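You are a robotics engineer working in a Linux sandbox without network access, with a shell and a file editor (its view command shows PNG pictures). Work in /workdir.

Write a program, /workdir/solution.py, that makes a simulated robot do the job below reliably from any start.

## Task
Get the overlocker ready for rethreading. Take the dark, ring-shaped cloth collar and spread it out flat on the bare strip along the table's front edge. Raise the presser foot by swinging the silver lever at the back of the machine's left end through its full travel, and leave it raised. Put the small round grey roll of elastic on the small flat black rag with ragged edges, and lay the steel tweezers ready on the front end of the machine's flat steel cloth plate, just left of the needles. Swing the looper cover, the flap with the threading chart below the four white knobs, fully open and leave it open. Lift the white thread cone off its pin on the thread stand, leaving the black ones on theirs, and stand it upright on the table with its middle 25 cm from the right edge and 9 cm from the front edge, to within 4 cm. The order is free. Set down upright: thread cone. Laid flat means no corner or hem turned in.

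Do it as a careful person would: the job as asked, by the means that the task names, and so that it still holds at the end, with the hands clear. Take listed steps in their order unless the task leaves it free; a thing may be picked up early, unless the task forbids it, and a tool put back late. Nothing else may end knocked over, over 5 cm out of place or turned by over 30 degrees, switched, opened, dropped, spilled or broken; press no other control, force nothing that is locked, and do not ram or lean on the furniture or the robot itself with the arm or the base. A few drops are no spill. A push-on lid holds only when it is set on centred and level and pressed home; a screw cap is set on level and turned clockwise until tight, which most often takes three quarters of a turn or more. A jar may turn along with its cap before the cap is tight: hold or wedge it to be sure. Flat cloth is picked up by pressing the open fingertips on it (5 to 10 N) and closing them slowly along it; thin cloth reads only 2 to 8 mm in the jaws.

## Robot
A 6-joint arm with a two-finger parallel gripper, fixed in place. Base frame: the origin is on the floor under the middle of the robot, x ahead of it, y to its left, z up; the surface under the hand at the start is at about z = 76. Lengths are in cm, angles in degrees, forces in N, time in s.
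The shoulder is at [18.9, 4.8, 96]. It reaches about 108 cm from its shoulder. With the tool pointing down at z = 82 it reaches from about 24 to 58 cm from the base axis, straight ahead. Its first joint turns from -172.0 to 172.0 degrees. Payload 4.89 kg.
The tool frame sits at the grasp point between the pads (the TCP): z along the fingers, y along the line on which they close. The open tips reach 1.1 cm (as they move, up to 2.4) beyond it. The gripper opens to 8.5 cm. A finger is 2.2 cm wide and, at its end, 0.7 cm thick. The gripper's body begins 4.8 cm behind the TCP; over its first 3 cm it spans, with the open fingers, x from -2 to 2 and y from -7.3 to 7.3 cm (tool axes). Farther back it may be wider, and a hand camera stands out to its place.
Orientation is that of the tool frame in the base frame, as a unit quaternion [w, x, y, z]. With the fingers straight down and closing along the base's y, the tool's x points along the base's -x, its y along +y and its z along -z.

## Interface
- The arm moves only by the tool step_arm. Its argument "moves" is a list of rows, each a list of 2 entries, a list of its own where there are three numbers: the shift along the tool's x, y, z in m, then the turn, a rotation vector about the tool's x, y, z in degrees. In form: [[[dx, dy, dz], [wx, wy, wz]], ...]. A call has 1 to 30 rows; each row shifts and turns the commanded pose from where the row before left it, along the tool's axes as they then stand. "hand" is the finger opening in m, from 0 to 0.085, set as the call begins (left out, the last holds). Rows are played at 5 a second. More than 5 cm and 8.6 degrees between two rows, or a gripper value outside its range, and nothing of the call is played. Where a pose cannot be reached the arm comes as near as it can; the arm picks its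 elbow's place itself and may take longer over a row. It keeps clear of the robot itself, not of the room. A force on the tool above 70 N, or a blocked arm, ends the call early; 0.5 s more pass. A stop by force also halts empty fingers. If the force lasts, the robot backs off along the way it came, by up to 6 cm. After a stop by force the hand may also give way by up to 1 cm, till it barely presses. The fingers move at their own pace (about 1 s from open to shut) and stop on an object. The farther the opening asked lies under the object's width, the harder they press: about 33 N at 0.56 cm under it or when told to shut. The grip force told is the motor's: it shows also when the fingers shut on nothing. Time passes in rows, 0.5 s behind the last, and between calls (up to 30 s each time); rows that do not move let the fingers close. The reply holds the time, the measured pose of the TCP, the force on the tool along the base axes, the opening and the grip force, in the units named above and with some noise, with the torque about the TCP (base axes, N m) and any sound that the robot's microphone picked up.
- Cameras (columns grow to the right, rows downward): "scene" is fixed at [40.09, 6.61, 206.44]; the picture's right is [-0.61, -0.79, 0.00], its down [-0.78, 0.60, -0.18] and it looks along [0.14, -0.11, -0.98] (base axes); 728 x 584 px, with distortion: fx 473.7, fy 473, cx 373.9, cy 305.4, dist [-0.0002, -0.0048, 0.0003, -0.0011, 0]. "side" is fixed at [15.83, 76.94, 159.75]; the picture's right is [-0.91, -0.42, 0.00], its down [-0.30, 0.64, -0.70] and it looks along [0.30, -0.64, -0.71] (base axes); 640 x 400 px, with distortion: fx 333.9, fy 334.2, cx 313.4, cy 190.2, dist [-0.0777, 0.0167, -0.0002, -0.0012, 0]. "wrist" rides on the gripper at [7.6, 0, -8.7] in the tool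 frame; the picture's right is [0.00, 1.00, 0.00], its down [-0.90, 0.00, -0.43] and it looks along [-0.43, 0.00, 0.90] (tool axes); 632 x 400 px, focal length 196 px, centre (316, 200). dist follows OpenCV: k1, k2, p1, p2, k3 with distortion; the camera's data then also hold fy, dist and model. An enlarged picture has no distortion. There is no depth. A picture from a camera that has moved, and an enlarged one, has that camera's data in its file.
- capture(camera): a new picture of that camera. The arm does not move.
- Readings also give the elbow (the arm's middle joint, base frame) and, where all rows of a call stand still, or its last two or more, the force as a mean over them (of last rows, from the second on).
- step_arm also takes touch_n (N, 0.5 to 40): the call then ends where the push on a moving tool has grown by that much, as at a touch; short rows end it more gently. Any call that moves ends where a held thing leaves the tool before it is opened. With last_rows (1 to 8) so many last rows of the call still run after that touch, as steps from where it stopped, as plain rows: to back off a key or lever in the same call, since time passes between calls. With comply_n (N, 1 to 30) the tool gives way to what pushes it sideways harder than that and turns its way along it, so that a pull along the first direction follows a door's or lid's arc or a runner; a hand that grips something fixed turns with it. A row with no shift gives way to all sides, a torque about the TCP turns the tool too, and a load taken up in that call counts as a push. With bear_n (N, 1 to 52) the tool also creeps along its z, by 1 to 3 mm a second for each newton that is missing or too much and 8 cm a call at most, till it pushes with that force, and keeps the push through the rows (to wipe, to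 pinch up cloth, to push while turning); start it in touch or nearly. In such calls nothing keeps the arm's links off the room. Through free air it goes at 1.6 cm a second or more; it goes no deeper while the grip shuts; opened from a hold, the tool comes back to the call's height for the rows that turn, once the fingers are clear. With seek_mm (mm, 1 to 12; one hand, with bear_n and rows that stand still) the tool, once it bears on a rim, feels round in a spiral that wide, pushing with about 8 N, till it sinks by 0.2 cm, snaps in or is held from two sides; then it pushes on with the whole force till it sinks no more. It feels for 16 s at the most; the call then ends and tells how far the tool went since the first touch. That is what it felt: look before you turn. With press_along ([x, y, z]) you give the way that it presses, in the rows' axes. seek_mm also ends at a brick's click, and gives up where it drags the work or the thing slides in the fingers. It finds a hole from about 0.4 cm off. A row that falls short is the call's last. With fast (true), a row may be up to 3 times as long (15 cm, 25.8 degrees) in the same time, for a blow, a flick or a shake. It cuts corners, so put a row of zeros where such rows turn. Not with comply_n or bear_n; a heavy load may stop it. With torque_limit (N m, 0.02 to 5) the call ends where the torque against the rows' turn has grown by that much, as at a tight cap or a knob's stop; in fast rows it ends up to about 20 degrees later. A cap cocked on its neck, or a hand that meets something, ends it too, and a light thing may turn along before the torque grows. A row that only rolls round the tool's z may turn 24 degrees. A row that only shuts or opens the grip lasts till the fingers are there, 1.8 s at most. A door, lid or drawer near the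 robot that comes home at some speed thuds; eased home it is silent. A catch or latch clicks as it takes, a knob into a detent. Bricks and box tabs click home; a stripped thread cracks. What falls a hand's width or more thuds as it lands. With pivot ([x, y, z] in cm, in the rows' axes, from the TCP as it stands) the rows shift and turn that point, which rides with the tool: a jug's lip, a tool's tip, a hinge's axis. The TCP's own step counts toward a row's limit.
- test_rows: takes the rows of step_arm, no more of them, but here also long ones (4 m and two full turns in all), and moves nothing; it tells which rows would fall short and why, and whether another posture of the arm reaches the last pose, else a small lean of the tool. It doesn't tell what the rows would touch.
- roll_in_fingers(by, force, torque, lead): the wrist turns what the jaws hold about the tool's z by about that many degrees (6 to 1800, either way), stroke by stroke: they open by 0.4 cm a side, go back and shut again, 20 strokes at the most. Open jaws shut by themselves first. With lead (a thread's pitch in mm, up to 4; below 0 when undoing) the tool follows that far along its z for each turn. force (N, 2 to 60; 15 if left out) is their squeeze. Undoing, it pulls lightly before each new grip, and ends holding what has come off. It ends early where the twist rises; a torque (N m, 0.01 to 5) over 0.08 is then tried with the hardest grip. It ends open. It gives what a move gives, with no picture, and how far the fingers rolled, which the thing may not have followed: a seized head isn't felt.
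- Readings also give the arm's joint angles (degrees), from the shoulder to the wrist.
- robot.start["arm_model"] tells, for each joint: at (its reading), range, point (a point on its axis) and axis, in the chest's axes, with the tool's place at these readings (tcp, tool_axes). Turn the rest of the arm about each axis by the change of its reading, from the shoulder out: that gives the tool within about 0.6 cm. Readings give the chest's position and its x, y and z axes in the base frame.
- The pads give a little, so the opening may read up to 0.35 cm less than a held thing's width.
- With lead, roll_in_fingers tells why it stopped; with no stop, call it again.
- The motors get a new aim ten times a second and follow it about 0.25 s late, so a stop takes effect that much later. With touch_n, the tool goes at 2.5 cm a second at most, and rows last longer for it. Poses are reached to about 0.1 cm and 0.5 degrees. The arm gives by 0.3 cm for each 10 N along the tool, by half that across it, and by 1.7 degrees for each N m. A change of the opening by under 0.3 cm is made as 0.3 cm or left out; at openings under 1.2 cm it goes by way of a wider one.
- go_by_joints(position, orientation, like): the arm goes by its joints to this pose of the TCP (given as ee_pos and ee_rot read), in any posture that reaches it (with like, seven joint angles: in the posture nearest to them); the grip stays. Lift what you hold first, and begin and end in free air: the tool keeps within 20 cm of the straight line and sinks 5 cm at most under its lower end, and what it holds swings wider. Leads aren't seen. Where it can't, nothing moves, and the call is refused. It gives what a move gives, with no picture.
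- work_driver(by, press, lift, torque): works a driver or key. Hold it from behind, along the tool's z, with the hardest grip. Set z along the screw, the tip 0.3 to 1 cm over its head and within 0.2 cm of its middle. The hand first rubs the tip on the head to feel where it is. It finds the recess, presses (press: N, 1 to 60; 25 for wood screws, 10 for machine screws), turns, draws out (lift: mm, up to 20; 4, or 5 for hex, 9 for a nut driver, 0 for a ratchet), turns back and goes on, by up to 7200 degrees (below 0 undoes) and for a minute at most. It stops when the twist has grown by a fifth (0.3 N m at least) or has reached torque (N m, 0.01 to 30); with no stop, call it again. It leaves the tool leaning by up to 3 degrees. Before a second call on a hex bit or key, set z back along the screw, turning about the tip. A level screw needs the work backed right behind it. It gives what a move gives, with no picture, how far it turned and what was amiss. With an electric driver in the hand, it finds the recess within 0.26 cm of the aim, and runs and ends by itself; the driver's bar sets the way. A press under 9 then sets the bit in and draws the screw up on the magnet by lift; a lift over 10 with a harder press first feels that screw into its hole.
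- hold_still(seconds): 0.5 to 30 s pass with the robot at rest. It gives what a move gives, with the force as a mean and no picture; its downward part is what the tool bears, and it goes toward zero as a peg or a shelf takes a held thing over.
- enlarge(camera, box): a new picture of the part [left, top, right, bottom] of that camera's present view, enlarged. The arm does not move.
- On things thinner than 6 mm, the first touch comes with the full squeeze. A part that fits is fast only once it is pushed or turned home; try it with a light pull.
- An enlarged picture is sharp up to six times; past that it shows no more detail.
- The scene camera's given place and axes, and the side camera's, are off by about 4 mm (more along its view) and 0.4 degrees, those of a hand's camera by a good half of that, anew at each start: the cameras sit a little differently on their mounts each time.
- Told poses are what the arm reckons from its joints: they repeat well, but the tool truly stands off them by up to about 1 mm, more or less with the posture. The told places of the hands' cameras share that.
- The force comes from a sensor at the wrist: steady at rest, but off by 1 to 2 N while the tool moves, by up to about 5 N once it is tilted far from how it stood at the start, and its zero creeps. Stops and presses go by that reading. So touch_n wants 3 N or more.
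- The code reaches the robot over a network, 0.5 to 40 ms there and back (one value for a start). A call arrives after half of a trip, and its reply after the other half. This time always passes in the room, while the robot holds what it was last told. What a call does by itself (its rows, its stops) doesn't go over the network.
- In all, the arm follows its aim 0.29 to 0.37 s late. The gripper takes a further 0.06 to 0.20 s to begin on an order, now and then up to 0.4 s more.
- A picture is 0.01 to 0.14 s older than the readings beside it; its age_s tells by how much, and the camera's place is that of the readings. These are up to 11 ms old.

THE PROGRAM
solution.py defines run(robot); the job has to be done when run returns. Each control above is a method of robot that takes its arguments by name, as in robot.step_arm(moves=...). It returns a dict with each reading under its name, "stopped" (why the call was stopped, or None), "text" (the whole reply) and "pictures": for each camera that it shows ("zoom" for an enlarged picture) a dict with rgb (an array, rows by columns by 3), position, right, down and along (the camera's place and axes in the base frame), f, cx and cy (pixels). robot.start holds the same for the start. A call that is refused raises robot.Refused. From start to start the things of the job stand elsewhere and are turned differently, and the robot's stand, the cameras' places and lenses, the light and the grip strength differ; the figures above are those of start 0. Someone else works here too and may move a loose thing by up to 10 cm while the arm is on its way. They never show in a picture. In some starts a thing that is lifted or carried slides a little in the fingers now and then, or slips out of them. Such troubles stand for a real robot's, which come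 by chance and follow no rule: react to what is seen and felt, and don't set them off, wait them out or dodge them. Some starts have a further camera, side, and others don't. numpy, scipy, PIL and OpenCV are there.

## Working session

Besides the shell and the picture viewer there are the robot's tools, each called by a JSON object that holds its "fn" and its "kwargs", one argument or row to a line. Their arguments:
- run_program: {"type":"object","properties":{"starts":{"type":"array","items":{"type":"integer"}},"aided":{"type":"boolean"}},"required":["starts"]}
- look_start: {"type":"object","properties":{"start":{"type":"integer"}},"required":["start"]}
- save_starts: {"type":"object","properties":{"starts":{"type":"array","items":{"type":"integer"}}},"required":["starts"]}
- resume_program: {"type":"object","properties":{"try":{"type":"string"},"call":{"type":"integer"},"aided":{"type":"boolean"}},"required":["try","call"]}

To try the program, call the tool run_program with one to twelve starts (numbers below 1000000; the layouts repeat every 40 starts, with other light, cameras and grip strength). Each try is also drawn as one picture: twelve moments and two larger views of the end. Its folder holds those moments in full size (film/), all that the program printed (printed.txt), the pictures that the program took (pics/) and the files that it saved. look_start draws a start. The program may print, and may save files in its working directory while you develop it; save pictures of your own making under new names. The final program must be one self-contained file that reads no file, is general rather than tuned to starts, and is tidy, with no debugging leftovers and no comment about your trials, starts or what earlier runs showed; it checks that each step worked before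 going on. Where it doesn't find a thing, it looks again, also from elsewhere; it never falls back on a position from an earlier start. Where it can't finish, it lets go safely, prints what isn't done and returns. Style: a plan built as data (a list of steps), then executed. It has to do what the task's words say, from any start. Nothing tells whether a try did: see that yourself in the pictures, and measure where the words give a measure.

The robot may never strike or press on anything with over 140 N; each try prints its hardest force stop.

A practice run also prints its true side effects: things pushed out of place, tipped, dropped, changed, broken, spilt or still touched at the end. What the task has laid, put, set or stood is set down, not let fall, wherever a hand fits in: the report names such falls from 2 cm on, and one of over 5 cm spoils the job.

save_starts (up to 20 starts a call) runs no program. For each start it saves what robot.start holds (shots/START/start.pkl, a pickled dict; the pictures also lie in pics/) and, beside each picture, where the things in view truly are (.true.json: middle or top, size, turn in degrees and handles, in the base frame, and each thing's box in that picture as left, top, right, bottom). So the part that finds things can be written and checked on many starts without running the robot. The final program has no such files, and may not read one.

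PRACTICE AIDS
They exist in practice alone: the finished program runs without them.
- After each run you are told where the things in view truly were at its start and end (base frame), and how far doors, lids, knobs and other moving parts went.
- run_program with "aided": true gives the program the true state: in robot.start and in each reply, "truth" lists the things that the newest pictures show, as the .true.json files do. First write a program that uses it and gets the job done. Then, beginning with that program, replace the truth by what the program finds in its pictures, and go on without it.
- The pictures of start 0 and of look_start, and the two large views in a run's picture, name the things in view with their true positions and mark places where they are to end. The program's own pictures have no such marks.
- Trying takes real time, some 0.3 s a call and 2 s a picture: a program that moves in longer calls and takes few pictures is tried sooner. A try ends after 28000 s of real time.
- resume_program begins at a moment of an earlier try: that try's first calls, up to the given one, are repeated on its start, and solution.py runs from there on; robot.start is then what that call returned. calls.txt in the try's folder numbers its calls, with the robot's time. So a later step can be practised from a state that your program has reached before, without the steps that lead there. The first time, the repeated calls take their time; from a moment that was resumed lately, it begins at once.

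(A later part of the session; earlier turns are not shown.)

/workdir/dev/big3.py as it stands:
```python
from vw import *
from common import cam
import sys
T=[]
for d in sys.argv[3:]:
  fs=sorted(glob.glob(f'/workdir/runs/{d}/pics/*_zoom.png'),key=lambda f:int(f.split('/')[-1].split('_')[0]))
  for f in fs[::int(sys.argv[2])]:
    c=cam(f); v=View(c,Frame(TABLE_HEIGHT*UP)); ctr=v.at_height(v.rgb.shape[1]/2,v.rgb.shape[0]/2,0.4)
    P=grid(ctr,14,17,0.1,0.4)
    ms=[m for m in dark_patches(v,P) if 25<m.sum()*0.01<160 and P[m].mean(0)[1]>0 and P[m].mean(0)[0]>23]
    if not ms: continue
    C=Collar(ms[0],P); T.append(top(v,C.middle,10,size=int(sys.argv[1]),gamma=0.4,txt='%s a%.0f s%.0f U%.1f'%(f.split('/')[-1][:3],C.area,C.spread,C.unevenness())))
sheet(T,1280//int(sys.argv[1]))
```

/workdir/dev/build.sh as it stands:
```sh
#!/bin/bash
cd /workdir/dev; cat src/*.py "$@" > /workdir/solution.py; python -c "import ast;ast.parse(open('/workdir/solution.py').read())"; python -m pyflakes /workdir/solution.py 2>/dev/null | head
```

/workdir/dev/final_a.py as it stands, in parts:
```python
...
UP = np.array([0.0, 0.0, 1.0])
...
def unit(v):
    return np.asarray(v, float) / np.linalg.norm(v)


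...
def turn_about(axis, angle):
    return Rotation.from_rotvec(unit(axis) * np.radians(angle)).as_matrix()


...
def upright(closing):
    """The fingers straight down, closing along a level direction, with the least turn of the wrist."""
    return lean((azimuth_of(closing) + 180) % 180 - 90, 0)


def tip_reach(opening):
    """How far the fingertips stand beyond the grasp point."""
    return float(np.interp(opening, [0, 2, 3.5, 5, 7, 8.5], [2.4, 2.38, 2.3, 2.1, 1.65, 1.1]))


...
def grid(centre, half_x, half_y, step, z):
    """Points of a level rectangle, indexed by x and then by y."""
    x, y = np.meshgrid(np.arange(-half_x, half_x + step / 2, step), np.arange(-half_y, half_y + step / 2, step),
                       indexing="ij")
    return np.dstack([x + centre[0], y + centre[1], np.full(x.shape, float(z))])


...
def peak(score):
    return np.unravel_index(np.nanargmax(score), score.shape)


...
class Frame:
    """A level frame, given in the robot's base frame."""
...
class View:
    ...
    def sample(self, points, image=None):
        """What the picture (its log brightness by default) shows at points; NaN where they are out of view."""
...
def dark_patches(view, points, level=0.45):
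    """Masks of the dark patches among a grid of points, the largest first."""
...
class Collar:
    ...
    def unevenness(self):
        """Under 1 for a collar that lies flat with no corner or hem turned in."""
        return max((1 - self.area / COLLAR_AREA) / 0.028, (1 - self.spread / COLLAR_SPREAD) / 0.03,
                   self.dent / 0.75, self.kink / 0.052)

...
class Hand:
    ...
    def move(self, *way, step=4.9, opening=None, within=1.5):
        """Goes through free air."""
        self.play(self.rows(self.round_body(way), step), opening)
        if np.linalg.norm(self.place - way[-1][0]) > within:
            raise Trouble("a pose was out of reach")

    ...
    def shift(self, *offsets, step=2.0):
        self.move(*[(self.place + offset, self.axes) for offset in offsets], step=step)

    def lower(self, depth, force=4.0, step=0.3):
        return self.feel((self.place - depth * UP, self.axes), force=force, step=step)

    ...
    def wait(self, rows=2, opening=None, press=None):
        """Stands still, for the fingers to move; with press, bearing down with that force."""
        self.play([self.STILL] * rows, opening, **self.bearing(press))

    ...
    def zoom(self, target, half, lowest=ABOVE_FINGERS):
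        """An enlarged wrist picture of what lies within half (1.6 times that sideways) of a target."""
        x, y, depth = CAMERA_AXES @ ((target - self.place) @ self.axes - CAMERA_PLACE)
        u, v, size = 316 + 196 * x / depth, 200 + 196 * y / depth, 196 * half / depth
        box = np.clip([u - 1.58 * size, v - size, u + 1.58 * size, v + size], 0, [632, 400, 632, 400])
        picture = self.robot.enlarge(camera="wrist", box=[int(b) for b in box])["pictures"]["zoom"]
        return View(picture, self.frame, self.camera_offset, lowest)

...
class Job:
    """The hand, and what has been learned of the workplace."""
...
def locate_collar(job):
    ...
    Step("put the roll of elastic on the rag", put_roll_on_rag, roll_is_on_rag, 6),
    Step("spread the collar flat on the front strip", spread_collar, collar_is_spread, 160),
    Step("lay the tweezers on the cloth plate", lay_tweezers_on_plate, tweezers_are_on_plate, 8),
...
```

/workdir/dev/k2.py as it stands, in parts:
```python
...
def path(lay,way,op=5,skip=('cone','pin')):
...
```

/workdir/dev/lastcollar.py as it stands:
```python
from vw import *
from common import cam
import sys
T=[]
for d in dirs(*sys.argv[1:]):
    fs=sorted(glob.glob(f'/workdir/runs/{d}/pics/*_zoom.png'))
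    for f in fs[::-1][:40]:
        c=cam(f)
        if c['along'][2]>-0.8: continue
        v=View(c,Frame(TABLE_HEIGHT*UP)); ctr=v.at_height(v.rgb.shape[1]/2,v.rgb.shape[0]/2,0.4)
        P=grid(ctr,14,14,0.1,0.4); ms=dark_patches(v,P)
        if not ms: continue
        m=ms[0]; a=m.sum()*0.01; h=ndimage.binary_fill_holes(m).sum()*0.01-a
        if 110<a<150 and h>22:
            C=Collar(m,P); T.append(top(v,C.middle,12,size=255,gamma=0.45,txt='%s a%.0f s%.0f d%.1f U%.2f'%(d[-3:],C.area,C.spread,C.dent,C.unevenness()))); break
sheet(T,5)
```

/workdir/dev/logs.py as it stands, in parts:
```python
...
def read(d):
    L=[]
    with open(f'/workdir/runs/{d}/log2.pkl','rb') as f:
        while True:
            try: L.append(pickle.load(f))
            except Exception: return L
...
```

View /workdir/dev/m.png

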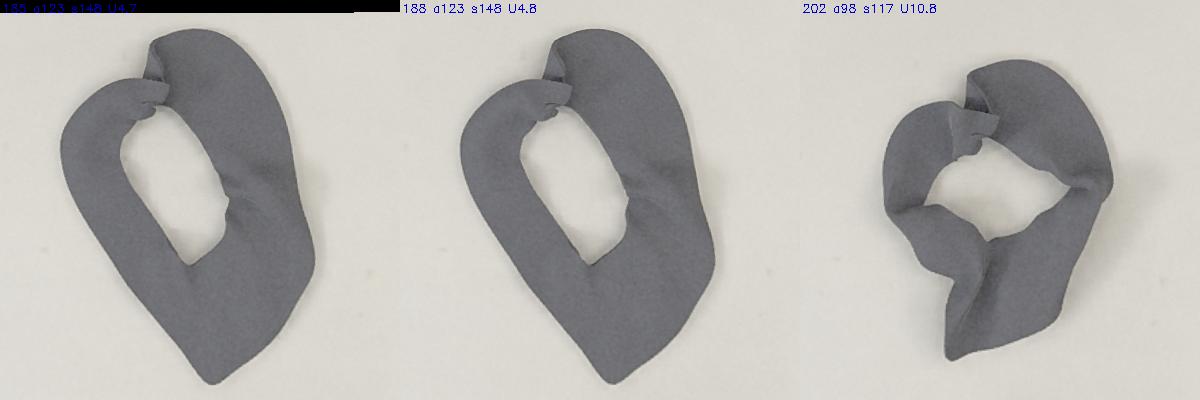

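```bash
cd /workdir/dev && cat > h22.py <<'E'


def stretch(hand, point, along, start, press, end=8.5):
    axes = upright(along)
    at = point - tip_reach(start) * axes[:, 2]
    hand.move((at + 6 * UP, axes), (at + 2 * UP, axes), opening=start)
    hand.lower(3)
    hand.wait(3, press=press)
    for opening in np.linspace(start, end, 5)[1:]:
        hand.wait(2, opening, press)
    for _ in range(2):
        try:
            hand.shift(4 * UP); break
        except Trouble as t:
            print(t)


def knot_of(job, collar):
    spot = collar.middle
    view = job.hand.zoom(spot, 13)
    points = grid(spot, 13, 16, 0.1, 0.4)
    mask = [m for m in dark_patches(view, points) if 25 < m.sum() * 0.01 < 160][0]
    tone = np.nan_to_num(view.sample(points))
    inner = ndimage.binary_erosion(mask, iterations=4)
    rough = ndimage.gaussian_filter(ndimage.gaussian_gradient_magnitude(tone, 1.2) * inner, 8)
    hole = ndimage.binary_fill_holes(mask) & ~mask
    return points[peak(rough)] * [1, 1, 0], rough.max(), points[hole] * [1, 1, 0]


def run(robot):
    job = Job(robot); hand = job.hand
    hand.frame = Frame([63.72, -14.7, 76], 0); job.table = Frame([-41.7, -45.3, 0], 0)
    collar = locate_collar(job)
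    for start, press, end, turn in ((3, 25, 7, 0), (3, 30, 7, 0), (1.3, 25, 5.5, 0), (3, 25, 7, 30), (3, 25, 7, -30)):
        knot, r, hole = knot_of(job, collar)
        mid = hole.mean(0)
        normal = turn_about(UP, turn) @ unit(knot - mid)
        print('area %.0f spread %.0f U %.1f' % (collar.area, collar.spread, collar.unevenness()), knot, r)
        if collar.area < 100: break
        stretch(hand, knot, np.cross(UP, normal), start, press, end)
        collar = locate_collar(job)
    print('area %.0f spread %.0f U %.1f' % (collar.area, collar.spread, collar.unevenness()))
    knot_of(job, collar)
E
./build.sh devlog.py h22.py
```

```text
(no output)
```

{"fn": "resume_program", "kwargs": {
  "try": "066_start753",
  "call": 151
}}

```text
start 753: the program ran to its end; ended at 377 s after 62 calls; force stops 0; side effects: none; picture: runs/069_start753/film.png
truly, at the start (base frame, cm): collar middle [63.3, 8.1, 80.2], its own corners [[61.8, 10.7, 76.1], [60.1, 3.6, 77.1], [66.8, 3.4, 82.6], [68.8, 12.5, 76.3]], 67% lying open; sewing table front top [35.5, 1.0, 76.0], turned -90.0 degrees; foot lifter lever middle [83.0, 4.8, 95.0], turned to -0.0 degrees (shut 0.0, open 40.0); elastic roll middle [49.8, -18.9, 76.6], turned -177.0 degrees; rag middle [60.3, -37.3, 76.2], its own corners [[58.2, -28.6, 76.1], [55.4, -43.9, 76.2], [66.0, -44.8, 76.1], [64.4, -30.1, 76.1]], 100% lying open; tweezers middle [57.2, -17.4, 76.4], turned -82.0 degrees; cloth plate top [66.0, 3.0, 82.5], turned -90.0 degrees; looper cover middle [66.7, -13.3, 84.5], turned to -0.0 degrees (shut 0.0, open 80.0); part-used thread cone middle [78.2, -47.4, 98.4], turned -30.0 degrees; lamp head middle [65.2, -2.2, 108.6], turned to 0.0 degrees (shut -50.0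, open 50.0); foot pressure screw middle [75.8, -1.0, 100.6], turned to 0.0 degrees (shut -180.0, open 180.0); left needle tension knob middle [65.8, -9.9, 93.7], turned to 0.0 degrees (shut -120.0, open 120.0); lamp neck middle [74.7, -13.2, 105.2], turned to 0.0 degrees (shut -25.0, open 70.0); right needle tension knob middle [65.8, -13.1, 93.7], turned to 0.0 degrees (shut -120.0, open 120.0); needle bar middle [69.1, -1.6, 87.6], slid to 0.0 (shut 0.0, open 2.0); upper looper tension knob middle [65.8, -16.3, 93.7], turned to 0.0 degrees (shut -120.0, open 120.0)
truly, at the end (base frame, cm): collar middle [35.1, 39.4, 76.3], its own corners [[37.5, 46.3, 76.4], [27.5, 40.6, 76.1], [32.8, 32.8, 76.3], [45.4, 41.6, 76.1]], 100% lying open; sewing table front top [35.5, 1.0, 76.0], turned -90.0 degrees; foot lifter lever middle [83.0, 4.8, 95.0], turned to -0.0 degrees (shut 0.0, open 40.0); elastic roll middle [60.4, -37.2, 76.7], turned -177.0 degrees; rag middle [60.3, -37.7, 76.1], its own corners [[58.2, -29.0, 76.1], [55.3, -44.3, 76.1], [66.0, -45.3, 76.1], [64.4, -30.6, 76.1]], 100% lying open; tweezers middle [57.2, -17.4, 76.4], turned -82.0 degrees; cloth plate top [66.0, 3.0, 82.5], turned -90.0 degrees; looper cover middle [66.7, -13.3, 84.5], turned to -0.0 degrees (shut 0.0, open 80.0); part-used thread cone middle [78.2, -47.4, 98.4], turned -30.0 degrees; shirt front piece middle [66.5, 28.0, 76.3], its own corners [[54.1, 39.9, 76.3], [57.5, 16.8, 76.3], [83.1, 21.8, 76.1], [72.7, 37.2, 76.5]], 100% lying open
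truly, parts that move: foot lifter lever turns from 0 (shut) to 40 (open) degrees: -0 at the start, -0 to -0 on the way, -0 at the end; looper cover turns from 0 (shut) to 80 (open) degrees: -0 at the start, -0 to -0 on the way, -0 at the end; lamp head turns from -50 (shut) to 50 (open) degrees: 0 at the start, 0 to 0 on the way, 0 at the end; foot pressure screw turns from -180 (shut) to 180 (open) degrees: 0 at the start, 0 to 0 on the way, 0 at the end; left needle tension knob turns from -120 (shut) to 120 (open) degrees: 0 at the start, 0 to 0 on the way, 0 at the end; lamp neck turns from -25 (shut) to 70 (open) degrees: 0 at the start, 0 to 0 on the way, 0 at the end; right needle tension knob turns from -120 (shut) to 120 (open) degrees: 0 at the start, 0 to 0 on the way, 0 at the end; needle bar slides from 0 (shut) to 20 (open) mm: 0 at the start, 0 to 0 on the way, 0 at the end
area 123 spread 148 U 4.8 [-34.56  53.47   0.  ] 0.047609903
stopped in row 2: the held thing left the tool; the commanded pose is now the measured one
area 128 spread 157 U 3.0 [-34.16  52.26   0.  ] 0.043102454
area 130 spread 160 U 2.9 [-33.74  51.33   0.  ] 0.03124801
stopped in row 2: the held thing left the tool; the commanded pose is now the measured one
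area 128 spread 156 U 3.3 [-33.73  51.7    0.  ] 0.03993709
stopped in row 2: the held thing left the tool; the commanded pose is now the measured one
area 129 spread 157 U 3.1 [-33.74  52.25   0.  ] 0.037828635
stopped in row 2: the held thing left the tool; the commanded pose is now the measured one
area 128 spread 156 U 4.4
```

```bash
cd /workdir/dev; python big3.py 320 2 069_start753
```

```text
(no output)
```

View /workdir/dev/m.png

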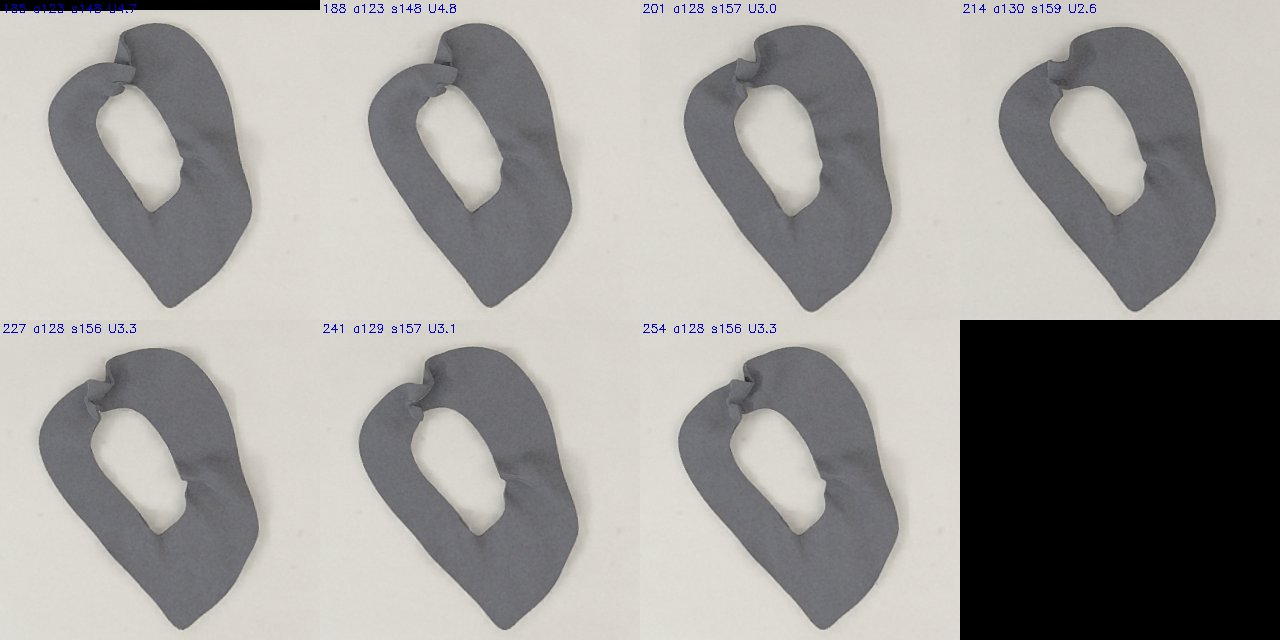

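```bash
cd /workdir/dev && ./build.sh && python - <<'E'
import glob,os
R=[]
for d in sorted(glob.glob('/workdir/runs/0[3-6]*_start*')):
    p=open(d+'/printed.txt').read() if os.path.exists(d+'/printed.txt') else ''
    if 'All done' not in p and 'Not done' not in p: continue
    n=sum('enlarge' in l for l in open(d+'/calls.txt'))
    R.append((n-26,os.path.basename(d),'All done' in p))
print(len(R)); print(sorted(R)[-16:])
import numpy as np
m=np.array([r[0] for r in R if r[2]]); print([(k,int((m>k).sum())) for k in (5,10,20,30,40,50,60,80,100)])
E
python lastcollar.py 066
```

```text
94
[(31, '047_start400', True), (31, '064_start742', True), (36, '047_start413', True), (37, '048_start416', True), (39, '048_start414', True), (39, '066_start749', True), (40, '048_start422', True), (40, '066_start757', True), (44, '063_start708', True), (45, '036_start44', False), (47, '048_start439', False), (54, '048_start406', False), (92, '030_start92', False), (104, '034_start44', False), (106, '041_start212', False), (332, '066_start753', False)]
[(5, 54), (10, 34), (20, 19), (30, 9), (40, 1), (50, 0), (60, 0), (80, 0), (100, 0)]
```

View /workdir/dev/m.png

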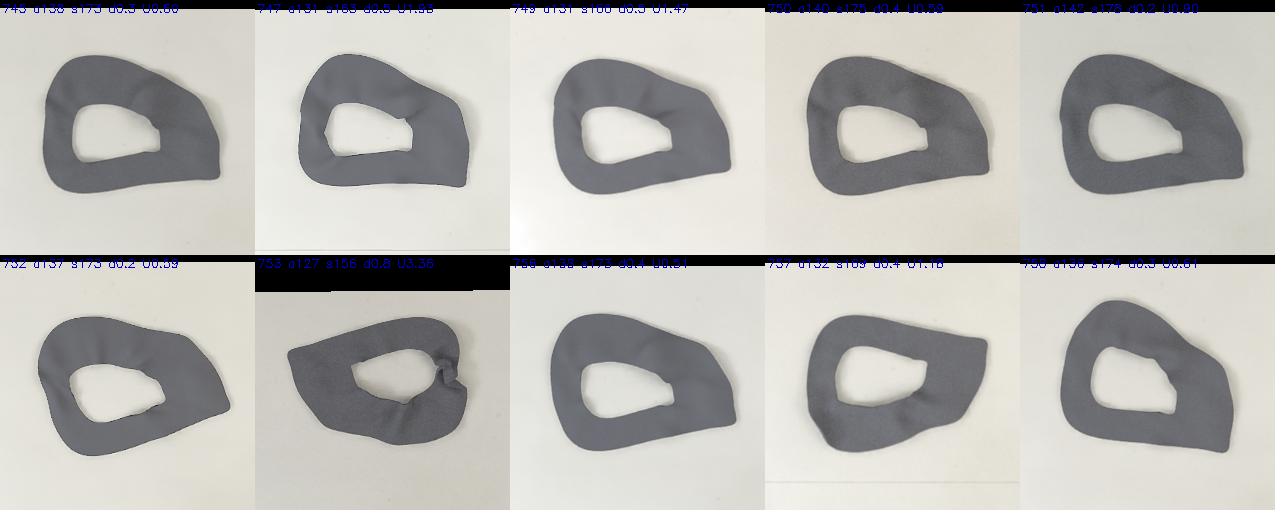

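```bash
cd /workdir/dev && sed -i 's/spread_collar, collar_is_spread, 160)/spread_collar, collar_is_spread, 60)/' src/40_job.py && ./build.sh && diff final_a.py ../solution.py; cp ../solution.py final_b.py
```

```text
1445c1445
<     Step("spread the collar flat on the front strip", spread_collar, collar_is_spread, 160),
---
>     Step("spread the collar flat on the front strip", spread_collar, collar_is_spread, 60),
```

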